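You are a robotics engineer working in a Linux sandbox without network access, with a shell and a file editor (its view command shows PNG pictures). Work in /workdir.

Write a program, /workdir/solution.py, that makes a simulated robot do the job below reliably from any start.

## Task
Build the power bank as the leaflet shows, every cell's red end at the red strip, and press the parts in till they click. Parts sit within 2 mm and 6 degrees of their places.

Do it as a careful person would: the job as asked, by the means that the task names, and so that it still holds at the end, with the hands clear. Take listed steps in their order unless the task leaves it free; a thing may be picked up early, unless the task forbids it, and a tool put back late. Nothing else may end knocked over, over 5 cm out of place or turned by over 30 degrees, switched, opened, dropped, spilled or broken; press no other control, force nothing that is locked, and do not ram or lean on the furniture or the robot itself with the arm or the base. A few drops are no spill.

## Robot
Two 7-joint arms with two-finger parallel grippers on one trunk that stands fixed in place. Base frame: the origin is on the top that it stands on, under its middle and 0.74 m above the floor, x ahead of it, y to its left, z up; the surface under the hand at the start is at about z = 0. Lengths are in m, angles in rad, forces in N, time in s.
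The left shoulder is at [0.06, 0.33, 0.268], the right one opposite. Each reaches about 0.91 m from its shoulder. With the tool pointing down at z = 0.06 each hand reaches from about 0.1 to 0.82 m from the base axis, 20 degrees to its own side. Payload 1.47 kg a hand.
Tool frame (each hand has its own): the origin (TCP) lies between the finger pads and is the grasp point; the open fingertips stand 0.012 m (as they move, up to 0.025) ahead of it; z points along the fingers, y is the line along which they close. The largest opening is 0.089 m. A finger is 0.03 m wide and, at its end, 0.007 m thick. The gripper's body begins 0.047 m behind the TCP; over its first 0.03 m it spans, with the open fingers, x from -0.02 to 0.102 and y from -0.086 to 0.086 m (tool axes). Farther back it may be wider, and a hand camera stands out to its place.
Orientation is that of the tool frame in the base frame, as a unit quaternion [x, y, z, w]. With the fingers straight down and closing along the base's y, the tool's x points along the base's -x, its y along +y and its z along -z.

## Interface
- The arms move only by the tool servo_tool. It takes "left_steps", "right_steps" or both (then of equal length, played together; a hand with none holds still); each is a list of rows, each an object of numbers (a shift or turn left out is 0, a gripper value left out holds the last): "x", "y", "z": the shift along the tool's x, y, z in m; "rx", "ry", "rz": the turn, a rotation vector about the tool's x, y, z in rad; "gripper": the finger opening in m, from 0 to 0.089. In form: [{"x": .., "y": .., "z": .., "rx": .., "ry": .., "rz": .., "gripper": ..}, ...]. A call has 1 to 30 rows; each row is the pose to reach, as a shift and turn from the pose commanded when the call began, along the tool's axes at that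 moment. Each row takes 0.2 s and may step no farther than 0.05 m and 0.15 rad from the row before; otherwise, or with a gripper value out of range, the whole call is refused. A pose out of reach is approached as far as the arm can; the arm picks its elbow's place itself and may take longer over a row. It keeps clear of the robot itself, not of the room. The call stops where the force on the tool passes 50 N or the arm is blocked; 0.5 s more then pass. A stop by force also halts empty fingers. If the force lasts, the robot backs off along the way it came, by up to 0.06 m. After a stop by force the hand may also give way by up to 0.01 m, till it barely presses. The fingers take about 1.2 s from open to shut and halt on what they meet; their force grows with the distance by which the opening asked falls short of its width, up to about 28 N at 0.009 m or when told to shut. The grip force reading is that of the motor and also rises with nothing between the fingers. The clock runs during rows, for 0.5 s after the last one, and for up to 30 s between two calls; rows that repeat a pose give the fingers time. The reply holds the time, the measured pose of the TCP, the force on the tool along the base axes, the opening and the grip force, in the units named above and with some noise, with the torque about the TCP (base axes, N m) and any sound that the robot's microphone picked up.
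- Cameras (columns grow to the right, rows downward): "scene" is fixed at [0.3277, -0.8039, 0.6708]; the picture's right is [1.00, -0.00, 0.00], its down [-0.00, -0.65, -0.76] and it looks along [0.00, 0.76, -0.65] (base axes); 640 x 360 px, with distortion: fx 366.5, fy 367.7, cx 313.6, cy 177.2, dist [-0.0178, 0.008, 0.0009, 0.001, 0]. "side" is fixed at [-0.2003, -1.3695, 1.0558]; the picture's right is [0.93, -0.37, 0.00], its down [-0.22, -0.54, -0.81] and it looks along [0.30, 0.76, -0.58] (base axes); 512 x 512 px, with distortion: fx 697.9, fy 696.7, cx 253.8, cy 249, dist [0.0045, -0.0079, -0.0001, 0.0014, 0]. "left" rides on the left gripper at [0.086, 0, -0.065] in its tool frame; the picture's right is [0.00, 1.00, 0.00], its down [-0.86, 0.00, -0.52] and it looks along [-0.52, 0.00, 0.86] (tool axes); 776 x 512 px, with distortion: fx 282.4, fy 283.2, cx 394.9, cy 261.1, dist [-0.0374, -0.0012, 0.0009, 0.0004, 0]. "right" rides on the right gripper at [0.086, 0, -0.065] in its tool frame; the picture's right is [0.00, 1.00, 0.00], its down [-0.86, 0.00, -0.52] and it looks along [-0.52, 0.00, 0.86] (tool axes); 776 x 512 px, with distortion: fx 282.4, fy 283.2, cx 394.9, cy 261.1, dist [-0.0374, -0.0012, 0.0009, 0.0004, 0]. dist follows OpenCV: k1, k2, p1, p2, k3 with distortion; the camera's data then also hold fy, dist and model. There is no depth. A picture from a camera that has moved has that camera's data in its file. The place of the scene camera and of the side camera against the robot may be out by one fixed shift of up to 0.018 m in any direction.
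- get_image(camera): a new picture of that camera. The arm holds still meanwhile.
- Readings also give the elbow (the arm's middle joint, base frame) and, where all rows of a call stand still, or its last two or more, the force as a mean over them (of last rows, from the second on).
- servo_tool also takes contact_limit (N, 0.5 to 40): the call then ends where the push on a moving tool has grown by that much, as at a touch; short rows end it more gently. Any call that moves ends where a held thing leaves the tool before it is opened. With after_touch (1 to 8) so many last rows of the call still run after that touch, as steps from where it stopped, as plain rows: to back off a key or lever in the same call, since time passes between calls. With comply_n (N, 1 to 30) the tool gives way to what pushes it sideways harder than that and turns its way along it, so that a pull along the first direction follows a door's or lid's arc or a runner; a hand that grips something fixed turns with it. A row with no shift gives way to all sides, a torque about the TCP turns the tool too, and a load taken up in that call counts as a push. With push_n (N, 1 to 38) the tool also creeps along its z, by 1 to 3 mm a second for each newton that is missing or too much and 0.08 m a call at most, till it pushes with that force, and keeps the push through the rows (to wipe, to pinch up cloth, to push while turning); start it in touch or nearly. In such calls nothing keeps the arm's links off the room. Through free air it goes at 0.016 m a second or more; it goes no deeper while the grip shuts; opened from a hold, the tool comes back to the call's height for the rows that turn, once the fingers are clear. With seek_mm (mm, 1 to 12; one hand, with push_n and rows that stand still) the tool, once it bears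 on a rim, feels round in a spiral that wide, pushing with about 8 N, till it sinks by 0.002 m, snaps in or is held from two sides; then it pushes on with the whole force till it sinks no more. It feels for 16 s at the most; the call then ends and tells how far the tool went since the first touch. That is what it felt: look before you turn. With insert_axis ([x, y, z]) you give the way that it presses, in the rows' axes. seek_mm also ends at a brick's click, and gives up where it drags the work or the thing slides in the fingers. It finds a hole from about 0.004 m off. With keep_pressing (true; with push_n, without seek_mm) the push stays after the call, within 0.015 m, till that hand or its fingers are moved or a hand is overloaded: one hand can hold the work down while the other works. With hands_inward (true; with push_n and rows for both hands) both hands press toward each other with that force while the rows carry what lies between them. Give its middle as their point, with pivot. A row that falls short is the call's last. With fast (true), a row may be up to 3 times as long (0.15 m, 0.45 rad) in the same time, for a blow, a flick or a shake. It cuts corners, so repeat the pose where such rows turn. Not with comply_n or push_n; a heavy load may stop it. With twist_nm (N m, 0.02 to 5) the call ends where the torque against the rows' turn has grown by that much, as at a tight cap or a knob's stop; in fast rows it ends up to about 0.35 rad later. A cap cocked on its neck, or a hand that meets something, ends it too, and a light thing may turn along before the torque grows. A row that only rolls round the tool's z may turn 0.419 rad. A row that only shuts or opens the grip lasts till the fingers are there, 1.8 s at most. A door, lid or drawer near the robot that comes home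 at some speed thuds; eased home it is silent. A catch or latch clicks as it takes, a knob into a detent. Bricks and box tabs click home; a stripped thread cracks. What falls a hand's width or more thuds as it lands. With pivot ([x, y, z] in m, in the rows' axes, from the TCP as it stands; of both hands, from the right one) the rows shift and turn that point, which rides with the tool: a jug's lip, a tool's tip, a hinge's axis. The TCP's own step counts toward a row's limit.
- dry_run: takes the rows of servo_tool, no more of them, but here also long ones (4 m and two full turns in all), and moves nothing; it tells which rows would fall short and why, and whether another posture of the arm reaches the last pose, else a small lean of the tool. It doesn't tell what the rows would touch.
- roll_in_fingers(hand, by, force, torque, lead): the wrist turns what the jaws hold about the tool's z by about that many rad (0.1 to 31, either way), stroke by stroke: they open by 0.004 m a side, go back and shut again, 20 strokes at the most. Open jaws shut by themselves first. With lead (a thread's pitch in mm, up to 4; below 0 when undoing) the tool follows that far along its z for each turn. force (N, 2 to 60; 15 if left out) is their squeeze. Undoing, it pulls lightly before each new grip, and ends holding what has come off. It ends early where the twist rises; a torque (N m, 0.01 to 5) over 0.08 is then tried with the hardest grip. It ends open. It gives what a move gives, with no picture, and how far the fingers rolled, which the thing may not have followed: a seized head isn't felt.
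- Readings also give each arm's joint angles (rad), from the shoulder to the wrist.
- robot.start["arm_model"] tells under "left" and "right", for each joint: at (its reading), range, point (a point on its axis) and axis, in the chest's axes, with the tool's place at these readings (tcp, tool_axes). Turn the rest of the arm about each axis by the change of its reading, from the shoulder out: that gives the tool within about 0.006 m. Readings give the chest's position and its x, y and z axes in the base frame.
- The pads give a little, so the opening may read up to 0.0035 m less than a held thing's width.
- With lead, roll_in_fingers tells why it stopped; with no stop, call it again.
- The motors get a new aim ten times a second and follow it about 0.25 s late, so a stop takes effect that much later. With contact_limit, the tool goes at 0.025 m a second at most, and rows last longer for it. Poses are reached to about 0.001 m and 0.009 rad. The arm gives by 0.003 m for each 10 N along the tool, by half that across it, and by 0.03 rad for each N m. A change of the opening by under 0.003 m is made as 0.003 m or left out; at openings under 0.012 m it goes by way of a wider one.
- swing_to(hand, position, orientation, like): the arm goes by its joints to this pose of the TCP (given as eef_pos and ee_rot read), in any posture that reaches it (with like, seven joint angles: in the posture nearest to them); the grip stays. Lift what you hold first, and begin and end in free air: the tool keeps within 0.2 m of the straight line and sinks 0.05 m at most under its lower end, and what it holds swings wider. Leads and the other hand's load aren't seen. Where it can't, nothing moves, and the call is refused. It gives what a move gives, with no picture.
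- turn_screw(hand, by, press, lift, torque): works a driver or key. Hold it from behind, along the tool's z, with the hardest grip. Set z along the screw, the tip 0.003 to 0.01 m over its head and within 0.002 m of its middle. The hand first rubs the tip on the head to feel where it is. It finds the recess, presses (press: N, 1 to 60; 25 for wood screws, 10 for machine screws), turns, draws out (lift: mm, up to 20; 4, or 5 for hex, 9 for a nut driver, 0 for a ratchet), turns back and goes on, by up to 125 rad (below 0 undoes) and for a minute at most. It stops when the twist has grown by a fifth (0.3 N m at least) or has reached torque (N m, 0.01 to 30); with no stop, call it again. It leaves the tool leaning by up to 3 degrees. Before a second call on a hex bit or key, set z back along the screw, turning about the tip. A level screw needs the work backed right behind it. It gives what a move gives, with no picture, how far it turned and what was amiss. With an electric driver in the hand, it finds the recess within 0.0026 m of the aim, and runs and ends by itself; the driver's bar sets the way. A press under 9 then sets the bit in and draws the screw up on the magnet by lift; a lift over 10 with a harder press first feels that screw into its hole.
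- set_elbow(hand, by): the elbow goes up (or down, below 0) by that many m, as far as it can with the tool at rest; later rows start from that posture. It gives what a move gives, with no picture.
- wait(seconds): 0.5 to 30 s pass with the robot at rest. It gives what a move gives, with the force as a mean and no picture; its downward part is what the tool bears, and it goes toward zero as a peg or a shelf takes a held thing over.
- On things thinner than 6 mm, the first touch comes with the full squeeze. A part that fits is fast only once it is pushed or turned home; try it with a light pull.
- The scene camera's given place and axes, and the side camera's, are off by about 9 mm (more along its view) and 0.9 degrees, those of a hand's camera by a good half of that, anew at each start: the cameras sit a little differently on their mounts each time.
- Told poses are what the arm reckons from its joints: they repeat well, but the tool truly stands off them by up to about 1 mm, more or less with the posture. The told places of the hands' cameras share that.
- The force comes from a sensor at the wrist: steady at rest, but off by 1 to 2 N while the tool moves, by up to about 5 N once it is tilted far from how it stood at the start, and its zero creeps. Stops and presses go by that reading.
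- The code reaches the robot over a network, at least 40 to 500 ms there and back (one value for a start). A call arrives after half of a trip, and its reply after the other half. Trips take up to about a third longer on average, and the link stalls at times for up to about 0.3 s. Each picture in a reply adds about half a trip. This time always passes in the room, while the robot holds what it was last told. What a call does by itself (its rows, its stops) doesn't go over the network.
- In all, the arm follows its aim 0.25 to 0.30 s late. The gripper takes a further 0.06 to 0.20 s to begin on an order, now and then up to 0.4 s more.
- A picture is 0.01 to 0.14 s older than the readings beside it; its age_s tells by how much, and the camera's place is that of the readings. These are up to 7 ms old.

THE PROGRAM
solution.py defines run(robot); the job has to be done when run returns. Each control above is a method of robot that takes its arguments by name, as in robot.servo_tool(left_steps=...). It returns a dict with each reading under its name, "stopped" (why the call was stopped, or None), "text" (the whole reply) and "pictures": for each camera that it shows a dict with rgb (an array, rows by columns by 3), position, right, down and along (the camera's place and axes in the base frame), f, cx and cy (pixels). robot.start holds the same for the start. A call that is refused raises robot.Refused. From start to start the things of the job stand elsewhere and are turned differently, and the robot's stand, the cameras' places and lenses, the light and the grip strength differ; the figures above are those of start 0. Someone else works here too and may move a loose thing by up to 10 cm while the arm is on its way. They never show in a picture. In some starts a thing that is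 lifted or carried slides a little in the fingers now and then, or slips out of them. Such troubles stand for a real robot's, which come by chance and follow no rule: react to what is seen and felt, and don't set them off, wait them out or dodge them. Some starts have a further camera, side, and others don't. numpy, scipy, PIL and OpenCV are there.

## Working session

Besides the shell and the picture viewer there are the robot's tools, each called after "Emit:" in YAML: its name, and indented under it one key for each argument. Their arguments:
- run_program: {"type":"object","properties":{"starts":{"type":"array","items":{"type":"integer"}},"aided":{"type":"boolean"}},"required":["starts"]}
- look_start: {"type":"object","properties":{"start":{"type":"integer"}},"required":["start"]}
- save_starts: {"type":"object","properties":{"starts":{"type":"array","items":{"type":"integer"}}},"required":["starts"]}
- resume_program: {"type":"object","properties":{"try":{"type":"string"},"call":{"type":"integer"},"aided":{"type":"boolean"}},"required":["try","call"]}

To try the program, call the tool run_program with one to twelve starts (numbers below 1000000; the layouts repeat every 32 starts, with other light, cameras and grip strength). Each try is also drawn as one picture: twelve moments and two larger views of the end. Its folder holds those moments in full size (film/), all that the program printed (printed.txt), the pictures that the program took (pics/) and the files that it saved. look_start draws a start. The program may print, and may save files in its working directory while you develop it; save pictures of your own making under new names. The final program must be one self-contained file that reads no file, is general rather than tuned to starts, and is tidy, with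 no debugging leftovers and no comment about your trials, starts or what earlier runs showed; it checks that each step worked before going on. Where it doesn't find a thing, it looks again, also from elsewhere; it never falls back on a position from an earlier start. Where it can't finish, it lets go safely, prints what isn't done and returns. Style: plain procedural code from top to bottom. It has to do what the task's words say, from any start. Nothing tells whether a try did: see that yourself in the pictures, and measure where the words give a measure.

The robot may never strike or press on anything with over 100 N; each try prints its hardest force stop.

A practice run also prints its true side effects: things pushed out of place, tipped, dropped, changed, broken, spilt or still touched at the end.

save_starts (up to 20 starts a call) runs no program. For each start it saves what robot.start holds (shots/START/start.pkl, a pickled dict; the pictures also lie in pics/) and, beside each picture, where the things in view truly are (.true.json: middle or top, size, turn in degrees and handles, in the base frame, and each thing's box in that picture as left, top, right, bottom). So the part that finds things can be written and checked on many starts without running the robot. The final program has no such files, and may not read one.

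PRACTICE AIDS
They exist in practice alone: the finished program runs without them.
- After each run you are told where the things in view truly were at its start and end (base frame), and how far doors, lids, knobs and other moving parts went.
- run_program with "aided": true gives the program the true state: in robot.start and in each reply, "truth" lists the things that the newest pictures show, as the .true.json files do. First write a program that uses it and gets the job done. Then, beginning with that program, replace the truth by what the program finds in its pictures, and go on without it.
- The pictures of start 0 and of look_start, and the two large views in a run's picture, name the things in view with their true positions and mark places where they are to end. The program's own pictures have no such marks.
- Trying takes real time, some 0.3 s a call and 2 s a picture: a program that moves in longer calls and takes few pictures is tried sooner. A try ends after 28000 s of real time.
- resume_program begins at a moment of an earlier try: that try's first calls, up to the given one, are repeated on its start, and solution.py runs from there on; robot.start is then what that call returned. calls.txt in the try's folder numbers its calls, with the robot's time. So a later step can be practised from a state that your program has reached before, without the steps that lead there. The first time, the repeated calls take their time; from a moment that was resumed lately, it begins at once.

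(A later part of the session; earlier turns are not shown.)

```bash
    move(hand, world["aim"][hand] @ pose((0, 0, -0.035)), 0.008)


def is_mistaken(plan):
    """The lens and the key are only 1 mm longer than high: after a fall the fingers tell which way they lie."""
    name, width = plan["part"][0], plan["hold"]["width"]
    if not world["unmeasured"] or width < 18 * MM:
        return False
    world["unmeasured"] = False
    note("  measured", "%.2f" % (opening(plan["hand"]) / MM), "for", width)
    if (opening(plan["hand"]) > 19.45 * MM) == (width > 19.5 * MM):
        return False
    place = way_round(name, measured(plan["hand"]) @ plan["held"], [], world["last place"][name], ALIKE_TURNS[4:])
    world["located"] = (name, place)
    world["loose"].append(world["located"])
    let_go(plan)
    return True


def lift(plan):
    hand = plan["hand"]
    if not (move(hand, raised(world["aim"][hand], 0.03), 0.006) and holding(plan)):
        return False
    return move(hand, hover_over(hand, carried_over(plan, world["aim"][hand]), 0), 0.015) and holding(plan)


def hand_over(plan):
    """Passes a part that lay on its side or back to the other hand, which takes it from above; tells whether that worked."""
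    giver, taker, second = plan["hand"], other_hand(plan["hand"]), plan["hold"]["second"][1]
    if world["posture"][taker]:
        change_posture(taker, 0)
        world["parked"][taker] = False
        park(taker)
    behind = pose((0, 0, -0.07))
    meeting = next((tools for tools in meeting_poses(plan, second)[:12] if can_reach(giver, arc(giver, tools[0]))
                    and can_reach(taker, arc(taker, tools[1] @ behind) + [tools[1]])), None)
    note("  meeting", meeting and [to_polar(h, t, 0) for h, t in zip((giver, taker), meeting)])
    if meeting is None or not (rise(giver, meeting[0][2, 3] + 0.03, 0.02) and carry(plan, meeting[0])):
        return False
    tool = measured(giver) @ plan["held"] @ second["grasp"]
    taking = dict(plan, hand=taker, posture=0, hold=dict(second, thin=False), tool=tool, held=inverse(second["grasp"]),
                  gap=second["width"] + 2 * FINGER_PLAY)
    world["parked"][taker] = False
    taken = play(taker, arc(taker, tool @ behind), taking["gap"]) and holding(plan) and close_on(taking)
    note_handover(plan, taking, taken)
    if taken:
        let_go(plan)
        plan.update(taking)
    leaving = other_hand(plan["hand"])
    move(leaving, world["aim"][leaving] @ behind, 0.02)
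    park(leaving)
    return taken and holding(plan)


def check_hold(plan):
    """From one picture over the seat: how the part lies in the fingers, and where the case stands."""
    name, view = plan["part"][0], take_view(plan["hand"])
    tool, guess = view["tool"], view["tool"] @ plan["held"]
    sight_case(plan, view, 3 if name == "cell" else 10, [(name, guess)])
    if name == "cell":
        reds = share_of("red", sample(colours_of(view), project(view, apply(guess, grid(flat(0, 0, 6, 0), (4, 30), 2) * MM))))
        if reds[:4].mean() > reds[-4:].mean() + 0.3:
            note("  reversed cell")
            plan["held"] = plan["held"] @ flat(0, 0, 0, np.pi)
            return False
    pitch = 1e-5 if name == "cell" else 0.015
    lengthwise = (1.5 if plan["part"] is world["located"] else 0.6) * MM
    search, doubt = [5 * MM, 0, 3 * MM, 0, 3 * pitch, 0], np.array([lengthwise, 0.4 * MM, 1.5 * MM, 0.003, pitch, 0.005])
    place, support = fit_edges(name, [view], guess, tool @ pose((0, 0, 0.022)), search, doubt, 0)
    note_held(plan, inverse(tool) @ place, support)
    if support > 0.7:
        plan["held"] = inverse(tool) @ place
        plan["held"][1, 3] = 0
    return True


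def lower(plan, goal, limit=4):
    """Lowers the held part gently till it meets something; gives how far above the goal it has stopped, in mm."""
    hand = plan["hand"]
    move(hand, raised(world["aim"][hand], goal[2, 3] - world["aim"][hand][2, 3]), 0.002, contact_limit=limit)
    note_in(plan, (measured(hand)[2, 3] - goal[2, 3]) / MM)
    return (measured(hand)[2, 3] - goal[2, 3]) / MM


def lower_along_wall(plan, goal, outward):
    """A strip that rests on the posts inside its slot is laid against the case's wall, which leads it in."""
    hand = plan["hand"]
    move(hand, raised(measured(hand), 0.8 * MM))
    move(hand, pose(outward * 3.5 * MM) @ world["aim"][hand], 0.0003, contact_limit=3)
    note_wall(plan)
    move(hand, pose(outward * 0.3 * MM) @ world["aim"][hand])
    return lower(plan, goal, 9)


def push(hand, forces):
    """Pushes harder and harder till the part clicks."""
    for force in forces:
        if not world["clicks"]:
            play(hand, [world["aim"][hand]] * 3, push_n=force)
            note("  push", force, world["clicks"], "%.1f" % (measured(hand)[2, 3] / MM))


def feel_way_in(plan, entry, goal):
    """Lowers the part into its seat; where it meets something, tries again a little aside of where it got deepest."""
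    hand, thing = plan["hand"], THINGS[plan["part"][0]]
    axes, inward = world["case"][hand][:3, :2], thing.get("contacts", 0)
    pattern = [(0, 0.7), (0, -0.7), (0.9, 0), (-0.9, 0), (0, 1.4), (0, -1.4), (1.8, 0), (-1.8, 0)]
    if inward:
        pattern = [(along, 0.8 * inward) for along in (0, 1.2, -1.2, 2.5, -2.5)]
    offsets, least = [np.array([0, 1.2 * inward])], np.inf
    while offsets:
        offset = offsets.pop(0)
        if not (move(hand, pose(axes @ offset * MM) @ entry, 0.015) and holding(plan)):
            return False
        above = lower(plan, goal)
        if inward and 2.8 < above < 8.2:
            above = lower_along_wall(plan, goal, -inward * axes[:, 1])
        if not holding(plan):
            return False
        if plan["hold"]["rim"] == 0 and above < 3:
            push(hand, (16, 24))
        if world["clicks"] or above < thing.get("slack", 2.8):
            return True
        if above < least - 3:
            offsets, least = list(offset + pattern), above
        rise(hand, entry[2, 3] + 0.002, 0.008)
    return False


def put_in(plan, seat):
    """Takes the held part to its seat, lowers it and lets go; tells whether it went in."""
    hand, name, hold = plan["hand"], plan["part"][0], plan["hold"]
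    note_seat(plan, seat)
    for _ in range(2):
        if not (carry(plan, carried_over(plan, world["case"][hand] @ seat @ inverse(plan["held"]))) and check_hold(plan)):
            return False
        seated = world["case"][hand] @ seat @ inverse(plan["held"])
        goal = raised(seated, max(hold["rim"] * MM - lowest_fingertip(seated, hold["width"]), 0.5 * MM))
        entry = raised(seated, (40 + THINGS[name]["depth"]) * MM - seat[2, 3])
        entry = raised(entry, max(goal[2, 3] + 4 * MM - entry[2, 3], 0))
        if feel_way_in(plan, entry, goal):
            set_fingers(hand, hold["width"] + (0.007 if name in ("board", "display") else 0.01))
            rise(hand, entry[2, 3] + 0.012, 0.008)
            return True
    return False


def set_down(plan, spots):
    """Sets the held part down at the first of these poses that the arm reaches; tells whether it did."""
    hand = plan["hand"]
    goals = [spot @ inverse(plan["held"]) for spot in spots]
    goal = next((goal for goal in goals if can_reach(hand, way_to(hand, carried_over(plan, goal)) + [goal])), None)
    note("  set down", goal if goal is None else goal[:3, 3] * 1000)
    if goal is None or not (carry(plan, carried_over(plan, goal)) and move(hand, raised(goal, 0.035), 0.015) and holding(plan)):
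        return False
    if move(hand, raised(goal, 0.007), 0.004, contact_limit=3):
        move(hand, raised(goal, -0.006), 0.001, contact_limit=2)
    placed = holding(plan)
    let_go(plan)
    return placed


def press_home(hand, name, seat):
    """Feels with shut fingers whether the part is down in its seat, and presses it till it clicks."""
    thing = THINGS[name]
    top = apply(world["case"][hand] @ seat, (thing.get("grip shift", 0) * MM, 0, thing.get("peak", 0) * MM + tip_reach(0)))
    heading = yaw_of(world["case"][hand]) + (ALONG_Y if name in ("cell", "plate") else ALONG_X)
    tool = min((pointing_down(*top, heading + flip) for flip in (0, np.pi)),
               key=lambda tool: awkwardness(hand, tool) + distance(tool, world["aim"][hand]))
    above = raised(tool, 0.035)
    if not (travel(hand, above) or travel(hand, above, posture=0)):
        return False
    set_fingers(hand, 0)
    move(hand, raised(tool, 0.012), 0.015)
    touched = not move(hand, raised(tool, -0.005), 0.002, contact_limit=3)
    proud = measured(hand)[2, 3] - tool[2, 3]
    note("  press", name, touched, "proud %.1f" % (proud / MM))
    if touched and proud < 4 * MM:
        push(hand, (14, 22, 30) if thing.get("clicks") else (10,))
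    flush = touched and abs(measured(hand)[2, 3] - tool[2, 3]) < 3.5 * MM and abs(proud) < 2.5 * MM
    move(hand, raised(tool, max(TRAVEL_HEIGHT - tool[2, 3], 0.04)), 0.02)
    note_after(hand, name, seat)
    return world["clicks"] > 0 if thing.get("clicks") else flush


# ---------------------------------------------------------------- the job

def seat_under(name, place):
    """The open seat in which the part lies, the right way round; or None."""
    for seat in open_seats(name):
        off = inverse(world["case"]["left"] @ seat) @ place
        if np.abs(off[:2, 3]).max() < 3 * MM and off[2, 3] < 5 * MM and off[1, 1] > 0.99 and off[2, 2] > 0.99:
            return seat
    return None


def build_in(name):
    """Puts such a part into an open seat and presses it home; gives that seat, or None."""
    world.update(clicks=0, refused=[], unmeasured=False)
    for _ in range(10):
        seat = open_seats(name)[0]
        plan = prepare(name, seat)
        if plan is None:
            return None
        world["loose"] = [part for part in world["loose"] if part is not plan["part"]]
        gripped, placed = close_on(plan), False
        if gripped and is_mistaken(plan):
            continue
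        from_above = gripped and lift(plan) and (plan["hold"]["grasp"][2, 2] < -0.8 or hand_over(plan))
        before = None if gripped else plan["part"][1]
        if from_above and plan["direct"] and put_in(plan, seat):
            if world["clicks"] or press_home(plan["hand"], name, seat):
                return seat
            before = world["case"][plan["hand"]] @ seat
        elif holding(plan):
            placed = from_above and set_down(plan, free_spots(plan)[:40:4])
            if holding(plan):
                world["refused"].append((plan["hand"], plan["posture"], plan["tool"]))
                set_down(plan, [plan["part"][1]])
            if holding(plan):
                return None
        if before is None:
            before = world["last hold"][plan["hand"]] @ plan["held"]
        note("  look round", "placed" if placed else "LOST", before[:3, 3] * 1000)
        rise(plan["hand"], TRAVEL_HEIGHT)
        if look_round(name, before):
            world["unmeasured"] &= not (placed and upright(world["located"][1]))
            seat = seat_under(*world["located"])
            if seat is not None and (world["clicks"] or press_home(plan["hand"], name, seat)):
                world["loose"].pop()
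                return seat
    return None


def run(robot):
    start_up(robot)
    if not find_case():
        print("Not done: I could not find the case.")
        return
    find_loose_parts()
    for name, _ in STEPS:
        seat = build_in(name)
        if seat is None:
            print("Not done: the", name, "and the steps after it.")
            break
        world["built"].append((name, seat))
    for hand in HANDS:
        park(hand)


E
python3 - <<'E'
from ed import *
f='y_dbg.py'
sub(f,"'w',p['grip'][1],","'w%.0f'%(p['hold']['width']*1000),")
sub(f,"'' if p['direct'] else 'FETCH',","'' if p['direct'] else 'FETCH z%.1f'%p['hold']['grasp'][2,2],")
between(f,'def note_truth','def note_after','''SEAT=[None]
def note_seat(p,seat): SEAT[0]=seat
def inseat(p): return six(inverse(world['case'][p['hand']]@SEAT[0])@measured(p['hand'])@p['held'])[[0,1,2,5]]
def note_in(p,above): note('  in above %.1f'%above,inseat(p),'call',CALLS[0])
def note_wall(p): note('  wall',inseat(p),np.array(world['reply'][p['hand']+'_wrist_force']))
def note_located(name,P,s):
    c=apply(P,np.array(THINGS[name]['body'][0][2])*MM);t=true_of(name,c)
    note('  located',name,'s%.2f'%s,c*1000,'yaw %.0f tilt %.0f'%(np.degrees(yaw_of(P)),np.degrees(np.arccos(P[2,2]))),t and ('true',np.array(t['centre'])*1000,t['yaw'],t.get('tilt')),'view',len(_VIEWS)-4)
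def note_handover(p,q,taken):
    r=world['reply'];note('  handover',taken,'op',r['left_opening'],r['right_opening'],'F',np.array(r['left_wrist_force']),np.array(r['right_wrist_force']),'call',CALLS[0])
''')
sub(f,"d['plan']=dict(LASTPLAN[0] or {})","d['plan']={k:x for k,x in (LASTPLAN[0] or {}).items() if k!='hold'}")
E
sed -i 's/e_fit.py f_look.py/e_fit.py e_loc.py f_look.py/' mkd.sh; ./mkd.sh; python3 -m pyflakes solution.py 2>&1 | head
```

```text
1641 ../solution.py
python3.13: No module named pyflakes
```

```bash
cd /workdir && ls && wc -l src/*.py && cat src/a_head.py src/k_things.py src/b_arm.py
```

```text
__pycache__
ba.py
ba2.py
ba3.py
ba7.pkl
body.py
col.py
drops.pkl
e7.pkl
ed.py
faces.py
faces2.py
geo.py
geo2.py
geo3.py
kin.py
kin0.py
kin2.py
lay.py
lib0.py
lib1.py
mk.sh
mkd.sh
mkdrops.py
mkres.py
mont.py
off.py
pics
rect.py
runs
sd.py
shots
show.py
solution.py
src
src_v1
st.py
start0
t1.py
t2.py
t3.py
t4.py
t5.py
t6.py
t7.py
t8.py
t9.py
tf.py
tl.py
tla.sh
truth.py
v
vis.py
   73 src/a_head.py
  185 src/b_arm.py
  154 src/c_see.py
   71 src/d_case.py
  103 src/e_fit.py
  181 src/e_loc.py
  116 src/f_look.py
  211 src/g_plan.py
  365 src/h_work.py
  117 src/k_things.py
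   30 src/t_data.py
   29 src/t_map.py
   13 src/t_res.py
   12 src/t_survey.py
   10 src/t_sw.py
   32 src/t_x.py
   65 src/y_dbg.py
 1767 total
"""Builds the power bank kit, guided by the two hand cameras.

Poses are 4 x 4 matrices in the base frame; lengths are in metres unless a name says mm.
"""
import itertools

import cv2
import numpy as np
from scipy.optimize import least_squares
from scipy.spatial.transform import Rotation

MM = 0.001
HANDS = ("left", "right")
SHOULDER = {"left": np.array([0.06, 0.33]), "right": np.array([0.06, -0.33])}
OUTER_SIDE = {"left": 1, "right": -1}
TRAVEL_HEIGHT = 0.11
CARRY_HEIGHT = 0.056

# What the program has learnt so far: readings, camera corrections, places of things.
world = {}


# ---------------------------------------------------------------- poses

def wrap(angle):
    return (angle + np.pi) % (2 * np.pi) - np.pi


def pose(place=(0, 0, 0), turn=(0, 0, 0)):
    result = np.eye(4)
    result[:3, :3] = Rotation.from_rotvec(turn).as_matrix()
    result[:3, 3] = place
    return result


def flat(x, y, z, yaw):
    return pose((x, y, z), (0, 0, yaw))


def pointing_down(x, y, z, heading):
    """The tool with its fingers down and its camera toward the heading."""
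    return flat(x, y, z, heading) @ np.diag([1.0, -1.0, -1.0, 1.0])


def raised(frame, by):
    return pose((0, 0, by)) @ frame


def yaw_of(frame):
    return np.arctan2(frame[1, 0], frame[0, 0])


def turn_of(frame):
    return Rotation.from_matrix(frame[:3, :3]).as_rotvec()


def apply(frame, points):
    return np.asarray(points, float) @ frame[:3, :3].T + frame[:3, 3]


def inverse(frame):
    return np.linalg.inv(frame)


def corners(xs, ys, zs):
    return np.array([(x, y, z) for x in xs for y in ys for z in zs], float)


def distance(first, second):
    """How far apart two poses are; a turn counts as the way of a point 0.2 m from its axis."""
    return np.linalg.norm(np.r_[first[:3, 3] - second[:3, 3], 0.2 * turn_of(inverse(first) @ second)])


# ---------------------------------------------------------------- the things

# Mixtures of red, green and blue in which a part stands out from what is round it.
TINTS = {"light": (1, 0, 0), "shade": (0, -1, 0), "red": (1, -1, 0), "orange": (1, 0, -1), "yellow": (0.5, 0.5, -1),
         "purple": (1, -0.6, 0), "green": (-0.3, 1, -0.7), "not orange": (-1, 0, 1)}
CELL_RADIUS = 9.2
ALONG_X, ALONG_Y = 0.0, np.pi / 2

# Each thing's frame lies in the middle of its top face (a cell's on its axis); all sizes are in mm.
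#   half size, depth, peak: its extent round, below and above the frame;  heights: where the frame may lie at rest
#   top view: painted patches (paint, half size, centre), later ones on top, to be seen that far "below" the frame
#   rims: rectangles (tint, half size, centre) of its top face that hold more of the tint than their surroundings
#   body: painted boxes; the first gives its outline, later ones lie on top, the last has its most telling paint
#   least score, least likeness: how well its top view or its body has to match the pictures
#   alike: how many of ALIKE_TURNS leave its shape the same;  contacts: the side, along y, that has to face the cells
#   grips: (heading of the hand's camera, width, depth of the fingertips, height that they must keep in the case
#           or None where they don't fit into it, drawback)
#   slack: how far it may stop short of where it is let go, and still be in its seat
THINGS = {
    "jig": {
        "half size": (126, 57), "heights": [13], "grain": 3, "least score": 0.2,
        "top view": [("wood", (126, 57), (0, 0)), ("dark", (110, 42), (0, 0))]},
    "cover": {
        "half size": (110, 42), "depth": 15.5, "peak": 21.5, "heights": [20], "grain": 3, "least score": 0.4,
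        "top view": [("orange", (110, 42), (0, 0)), ("", (45, 10), (0, 0)), ("", (9, 13.5), (83.5, 0))],
        "rims": [("orange", (110, 42), (0, 0)), ("not orange", (8.9, 13.9), (83.5, 0))],
        "body": [("orange", (110, 42, 7.75), (0, 0, -7.75)), ("", (45, 16, 0), (0, 0, 0)), ("dark", (36, 7, 0), (0, 0, 21.5)),
                 ("not orange", (8, 13, 0), (83.5, 0, 0)), ("orange", (8, 13, 0), (-83.5, 0, 0))],
        "least likeness": 0.7, "grips": [(ALONG_X, 16, -7.5, 0, 0)], "clicks": True},
    "bar": {
        "half size": (88, 9), "depth": 3, "heights": [17, 5], "grain": 2.5, "least score": 0.45,
        "top view": [("yellow", (88, 9), (0, 0))], "rims": [("yellow", (88, 9), (0, 0))],
        "body": [("yellow", (88, 9, 1.5), (0, 0, -1.5))], "least likeness": 0.7, "alike": 4,
        "grips": [(ALONG_X, 18, 3.5, 34, 0)], "clicks": True},
    "cell": {
        "half size": (9.2, 32.5), "depth": 9.2, "peak": 8.7, "heights": [12], "grain": 2, "least score": 0.36,
        "top view": [("green", (9.2, 32.5), (0, 0)), ("red", (9.2, 4), (0, 28.5))],
        "body": [("green", (8.8, 32.5, 7), (0, 0, 0)), ("red", (8.8, 4, 7), (0, 28.5, 0)), ("green", (8.8, 24, 7), (0, -4, 0))],
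        "least likeness": 0.66, "clicks": True,
        "grips": [(ALONG_X, 65, 3, 33.5, 0), (ALONG_Y, 18.4, 2, None, 0), (ALONG_Y, 18, -2.2, None, 2)]},
    "red strip": {
        "half size": (85, 2), "depth": 17, "heights": [21], "grain": 2, "least score": 0.2,
        "top view": [("red", (85, 2), (0, 0))], "rims": [("red", (85, 2), (0, 0))],
        "body": [("red", (85, 2, 8.5), (0, 0, -8.5))], "least likeness": 0.62, "alike": 4, "contacts": -1,
        "grips": [(ALONG_X, 4, 6, 30.5, 0)]},
    "plate": {
        "half size": (1.5, 29), "depth": 19, "heights": [23], "grain": 2, "least score": 0.2,
        "top view": [("orange", (3, 29), (0, 0))], "below": 8, "rims": [("orange", (1.5, 29), (0, 0))],
        "body": [("orange", (1.5, 29, 9.5), (0, 0, -9.5)), ("not orange", (1.5, 5.5, 2.4), (0, 13, -12.3)),
                 ("not orange", (1.5, 5.5, 2.4), (0, -13, -12.3)), ("orange", (1.5, 29, 3), (0, 0, -3))],
        "least likeness": 0.68, "alike": 2, "grips": [(ALONG_Y, 3, 7, 31.5, 0)]},
    "key": {
        "half size": (10, 2), "depth": 19, "heights": [23], "grain": 1.5, "least score": 0.12,
        "top view": [("purple", (10, 3), (0, 0))], "below": 6, "rims": [("purple", (10, 2), (0, 0))],
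        "body": [("purple", (10, 2, 9.5), (0, 0, -9.5))], "least likeness": 0.6, "alike": 8,
        "grips": [(ALONG_X, 4, 6, 31, 0)]},
    "board": {
        "half size": (14, 25), "depth": 8.5, "peak": 0.7, "heights": [22.5, 10], "grain": 1.5, "least score": 0.28,
        "top view": [("navy", (14, 25), (0, 0)), ("dark", (6, 16), (-7, 0)),
                     ("grey", (6.4, 6.5), (7.6, 12.9)), ("grey", (6.4, 6.5), (7.6, -12.9))],
        "rims": [("light", (6.4, 6.5), (7.6, 12.9)), ("light", (6.4, 6.5), (7.6, -12.9))],
        "body": [("navy", (14, 25, 0.8), (0, 0, -7.7)), ("", (6, 19, 2), (-7, 0, -5)),
                 ("grey", (6.4, 6.5, 3.5), (7.6, 12.9, -3.5)), ("grey", (6.4, 6.5, 3.5), (7.6, -12.9, -3.5)),
                 ("navy", (14, 2, 0), (0, 23, -6.9))],
        "least likeness": 0.52, "grips": [(ALONG_X, 39, 4.5, 0, 0), (ALONG_Y, 28, 7.5, None, 1)], "slack": 2.3, "clicks": True},
    "display": {
        "half size": (9, 14), "depth": 8, "heights": [18, 10], "grain": 1.5, "least score": 0.3,
        "top view": [("grey", (9, 14), (0, 0)), ("green", (9, 2), (0, -12))],
        "rims": [("light", (9, 14), (0, 0)), ("shade", (7.5, 10.7), (0, 1.2)), ("green", (9, 2.3), (0, -11.8))],
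        "body": [("grey", (9, 14, 4), (0, 0, -4)), ("dark", (7.5, 10.5, 0), (0, 1.2, 0)), ("green", (9, 2, 4), (0, -12, -4))],
        "least likeness": 0.62, "grips": [(ALONG_X, 28, 4, 0, 0), (ALONG_Y, 18, 4, None, 0)], "grip shift": 4,
        "slack": 1.6, "clicks": True},
    "white strip": {
        "half size": (85, 2), "depth": 17, "heights": [21], "grain": 2, "least score": 0.18,
        "top view": [("white", (85, 2), (0, 0))], "rims": [("light", (85, 2), (0, 0))],
        "body": [("white", (85, 2, 8.5), (0, 0, -8.5))], "least likeness": 0.66, "alike": 4, "contacts": 1,
        "grips": [(ALONG_X, 4, 6, 30.5, 0)]},
    "lens": {
        "half size": (10, 2), "depth": 19, "heights": [23], "grain": 1.5, "least score": 0.3,
        "top view": [("white", (10, 2), (0, 0))], "rims": [("light", (10, 2), (0, 0))],
        "body": [("white", (10, 2, 9.5), (0, 0, -9.5)), ("", (5.5, 2, 5.5), (0, 0, -9.5)), ("yellow", (1.4, 2, 1.4), (0, 0, -9.5))],
        "least likeness": 0.64, "alike": 8, "grips": [(ALONG_X, 4, 6, 31, 0)]},
}
ALIKE_TURNS = [pose(turn=(0, quarters * np.pi / 2, 0)) @ flat(0, 0, 0, yaw) for quarters in (0, 2, 1, -1) for yaw in (0, np.pi)]

# The leaflet's steps: each part with the place of its frame in the case's frame, in mm.
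BAYS = [-93.0 + 21.4 * k for k in range(8)]
STEPS = ([("red strip", (-18.5, 35.2, 32)), ("white strip", (-18.5, -35.2, 32)), ("board", (86, 0, 23.5)),
          ("display", (84, 0, 32)), ("plate", (105, 0, 34)), ("lens", (86, -37.5, 34)), ("key", (86, 37.5, 34))]
         + [("cell", (x, 0, 24)) for x in BAYS] + [("bar", (-18.5, 0, 36.5)), ("cover", (0, 0, 38.7))])

# The empty case in its jig, alike on both sides of its x axis: blocks (x from, x to, y from, y to, top) in mm.
CASE_BLOCKS = ([(-126, 126, 0, 57, 13), (-108, 108, 0, 40, 15), (-120, -92, 30, 51, 24), (92, 120, 30, 51, 24),
                (-108, 75, 37.5, 40, 30), (-108, -105, 0, 40, 30), (67.5, 70, 0, 40, 30), (-110, -104, 0, 13, 37),
                (66, 71, 0, 13, 37), (74, 78, 34, 41, 35), (94, 98, 34, 41, 35), (102, 108, 27, 32, 35)]
               + [(x + 9.7, x + 11.7, 0, 32, 25) for x in BAYS[:-1]])


def box_corners(name, place):
    thing = THINGS[name]
    x, y = thing["half size"]
    return apply(place, corners((-x, x), (-y, y), (-thing["depth"], CELL_RADIUS * (name == "cell"))) * MM)


def upright(place):
    return place[2, 2] > np.cos(0.07)


def open_seats(name):
    seats = [pose(np.multiply(place, MM)) for part, place in STEPS if part == name]
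    return [seat for seat in seats if not any(np.array_equal(seat, taken) for _, taken in world["built"])]


def known_things():
    return world["loose"] + [(name, world["case"]["left"] @ seat) for name, seat in world["built"]]


# ---------------------------------------------------------------- arms

def other_hand(hand):
    return HANDS[hand == "left"]


def measured(hand):
    reply = world["reply"]
    return pose(reply[hand + "_eef_pos"], Rotation.from_quat(reply[hand + "_ee_rot"]).as_rotvec())


def opening(hand):
    return world["reply"][hand + "_opening"]


def tip_reach(gap):
    """How far the fingertips stand ahead of the TCP at this opening."""
    return np.interp(gap / MM, [0, 8, 20, 30, 40, 60, 75, 89], [24.5, 25.3, 25.3, 25.1, 24.2, 21.2, 17.2, 12.2]) * MM


def rows_for(hand, poses, gap):
    back = inverse(world["aim"][hand])
    rows = []
    for goal in poses:
        step = back @ goal
        row = dict(zip(("x", "y", "z", "rx", "ry", "rz"), map(float, np.r_[step[:3, 3], turn_of(step)])))
        if gap is not None:
            row["gripper"] = float(gap)
        rows.append(row)
    return {hand + "_steps": rows}


def play(hand, poses, gap=None, **options):
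    """Runs the tool through the poses; tells whether it arrived at the last one."""
    for first in range(0, len(poses), 30):
        chunk = poses[first:first + 30]
        reply = world["reply"] = world["robot"].servo_tool(**rows_for(hand, chunk, gap), **options)
        world["clicks"] += reply["text"].count("heard: snap")
        goal, now = chunk[-1], measured(hand)
        miss = np.r_[now[:3, 3] - goal[:3, 3], turn_of(now @ inverse(goal))]
        # Rows count from the commanded pose: small misses are joint steps, large ones have moved that pose.
        large = np.abs(miss) > [1.5 * MM] * 3 + [0.015] * 3
        taken = np.where(large, miss, 0.2 * miss)
        aim = pose(turn=taken[3:]) @ goal
        aim[:3, 3] = goal[:3, 3] + taken[:3]
        world["aim"][hand] = aim
        if opening(hand) > 1.5 * MM or "left the tool" in reply["text"]:
            world["last hold"][hand] = now
        note_move(hand, miss, reply, options)
        if reply["stopped"] or "out of reach" in reply["text"]:
            return False
    return True


def straight(start, goal, step=0.04):
    shift, turn = goal[:3, 3] - start[:3, 3], turn_of(inverse(start) @ goal)
    count = int(max(np.linalg.norm(shift) / step, np.linalg.norm(turn) / 0.13)) + 1
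    return [pose(shift * k / count) @ start @ pose(turn=turn * k / count) for k in range(1, count + 1)]


def can_reach(hand, poses):
    few = poses[::-1][::len(poses) // 31 + 1][::-1]
    return "every row is in reach" in world["robot"].dry_run(**rows_for(hand, few, None))["text"]


def move(hand, goal, step=0.04, gap=None, **options):
    return play(hand, straight(world["aim"][hand], goal, step), gap, **options)


def rise(hand, height, step=0.03):
    aim = world["aim"][hand]
    return aim[2, 3] > height - 0.004 or move(hand, raised(aim, height - aim[2, 3]), step)


def set_fingers(hand, gap):
    play(hand, [world["aim"][hand]], gap)
    return opening(hand)


def to_polar(hand, tool, posture):
    """Radius, bearing, height, heading against the bearing and lean of a tool pose, seen from the shoulder."""
    out = tool[:2, 3] - SHOULDER[hand]
    bearing = np.arctan2(out[1], out[0])
    axis = flat(0, 0, 0, -bearing)[:3, :3] @ tool[:3, 2]
    lean = np.cross([0, 0, -1], axis) / np.sinc(np.arccos(np.clip(-axis[2], -1, 1)) / np.pi)
    twist = yaw_of(pose(turn=-lean) @ flat(0, 0, 0, -bearing) @ tool)
    middle = -2.4 * posture
    return np.array([np.hypot(*out), bearing, tool[2, 3], middle + wrap(twist - middle), lean[0], lean[1]])


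def from_polar(hand, radius, bearing, height, twist, lean_aside=0.0, lean_in=0.0):
    place = flat(*SHOULDER[hand], height, bearing) @ pose((radius, 0, 0), (lean_aside, lean_in, 0))
    return place @ pointing_down(0, 0, 0, twist)


def suits(hand, tool, posture):
    """Posture 0 is the usual one; with the wrist flipped to either side (1, -1) the tool gets nearer the arm's foot."""
    radius, bearing, _, twist, _, lean_in = to_polar(hand, tool, posture)
    if posture == 0:
        return radius + 0.2 * min(lean_in, 0.1) >= 0.23 and abs(twist) <= 2.55
    return radius <= 0.48 and -4.85 <= twist * posture <= 0.15 and abs(bearing - 1.95 * posture) <= 2.6


def posture_for(hand, tools):
    side = 1 if to_polar(hand, tools[0], 0)[3] < 0 else -1
    for posture in (world["posture"][hand], 0, side, -side):
        if all(suits(hand, tool, posture) for tool in tools):
            return posture
    return None


def arc(hand, goal):
    """A way round the arm's own foot that keeps back from the leaflet while the tool turns."""
    start, front = world["aim"][hand], world["front"]
    inner = [pose((min(front - tool[0, 3], 0), 0, 0)) @ tool for tool in (start, goal)]
    first, last = (to_polar(hand, tool, world["posture"][hand]) for tool in inner)
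    change = last - first
    length = np.linalg.norm([change[0], change[1] * max(first[0], last[0]), change[2]])
    turn = max(abs(change[1] + change[3]) + np.linalg.norm(change[4:]), abs(change[1]))
    count = int(max(length / 0.034, turn / 0.12)) + 1
    poses = straight(start, inner[0], 0.03)
    for k in range(1, count + 1):
        point = first + change * k / count
        point[0] = min(point[0], (front - SHOULDER[hand][0]) / max(np.cos(point[1]), 0.1))
        poses += straight(poses[-1], from_polar(hand, *point), 0.045)
    return poses + straight(poses[-1], goal, 0.03)


def way_to(hand, goal):
    return straight(world["aim"][hand], goal, 0.03) if distance(world["aim"][hand], goal) < 0.11 else arc(hand, goal)


def swing(hand, tool, posture):
    _, bearing, _, twist, _, _ = to_polar(hand, tool, posture)
    if posture == 0:
        like = np.array([bearing, -0.5, 0, 2.4, 0, 1.0, -twist])
    else:
        like = np.array([bearing - 1.95 * posture, 0.37, 2.27 * posture, 2.05, 2.6 * posture, -0.89, -2.6 * posture - twist])
    like[::2] *= -OUTER_SIDE[hand]
    world["reply"] = world["robot"].swing_to(
        hand=hand, position=tool[:3, 3].tolist(), like=like.tolist(),
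        orientation=Rotation.from_matrix(tool[:3, :3]).as_quat().tolist())
    world["aim"][hand], world["posture"][hand] = tool, posture
    note_swing(hand, like, tool)


def change_posture(hand, posture):
    station = from_polar(hand, 0.40, 0.7 * OUTER_SIDE[hand], 0.30, 0.0, lean_in=-0.5)
    play(hand, arc(hand, station))
    if posture and world["posture"][hand]:
        swing(hand, station, 0)
    swing(hand, station, posture)


def park(hand):
    if not world["parked"][hand]:
        rise(hand, TRAVEL_HEIGHT)
        play(hand, arc(hand, from_polar(hand, 0.36, 1.45 * OUTER_SIDE[hand], 0.22, 0.0, lean_in=0.35)))
        world["parked"][hand] = True


def travel(hand, goal, gap=None, posture=None):
    """Takes the empty hand over the things on the table to a pose above them; tells whether it got there."""
    park(other_hand(hand))
    world["parked"][hand] = False
    if posture is None:
        posture = posture_for(hand, [goal]) or 0
    rise(hand, min(TRAVEL_HEIGHT, goal[2, 3]))
    if posture == world["posture"][hand] and can_reach(hand, way_to(hand, goal)):
        return play(hand, way_to(hand, goal), gap)
    rise(hand, TRAVEL_HEIGHT)
    change_posture(hand, posture)
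    return can_reach(hand, arc(hand, goal)) and play(hand, arc(hand, goal), gap)


def start_up(robot):
    world.update({"robot": robot, "reply": robot.start, "clicks": 0, "front": 0.40, "located": None, "unmeasured": False,
                  "mount": {hand: np.zeros(6) for hand in HANDS}})
    world.update({key: {} for key in ("aim", "posture", "parked", "case", "sighted", "last hold", "last place", "holds")})
    world.update({key: [] for key in ("loose", "built", "refused")})
    for hand in HANDS:
        swing(hand, from_polar(hand, 0.33, 0.3 * OUTER_SIDE[hand], 0.32, 0.0), 0)
        world["parked"][hand] = False
```

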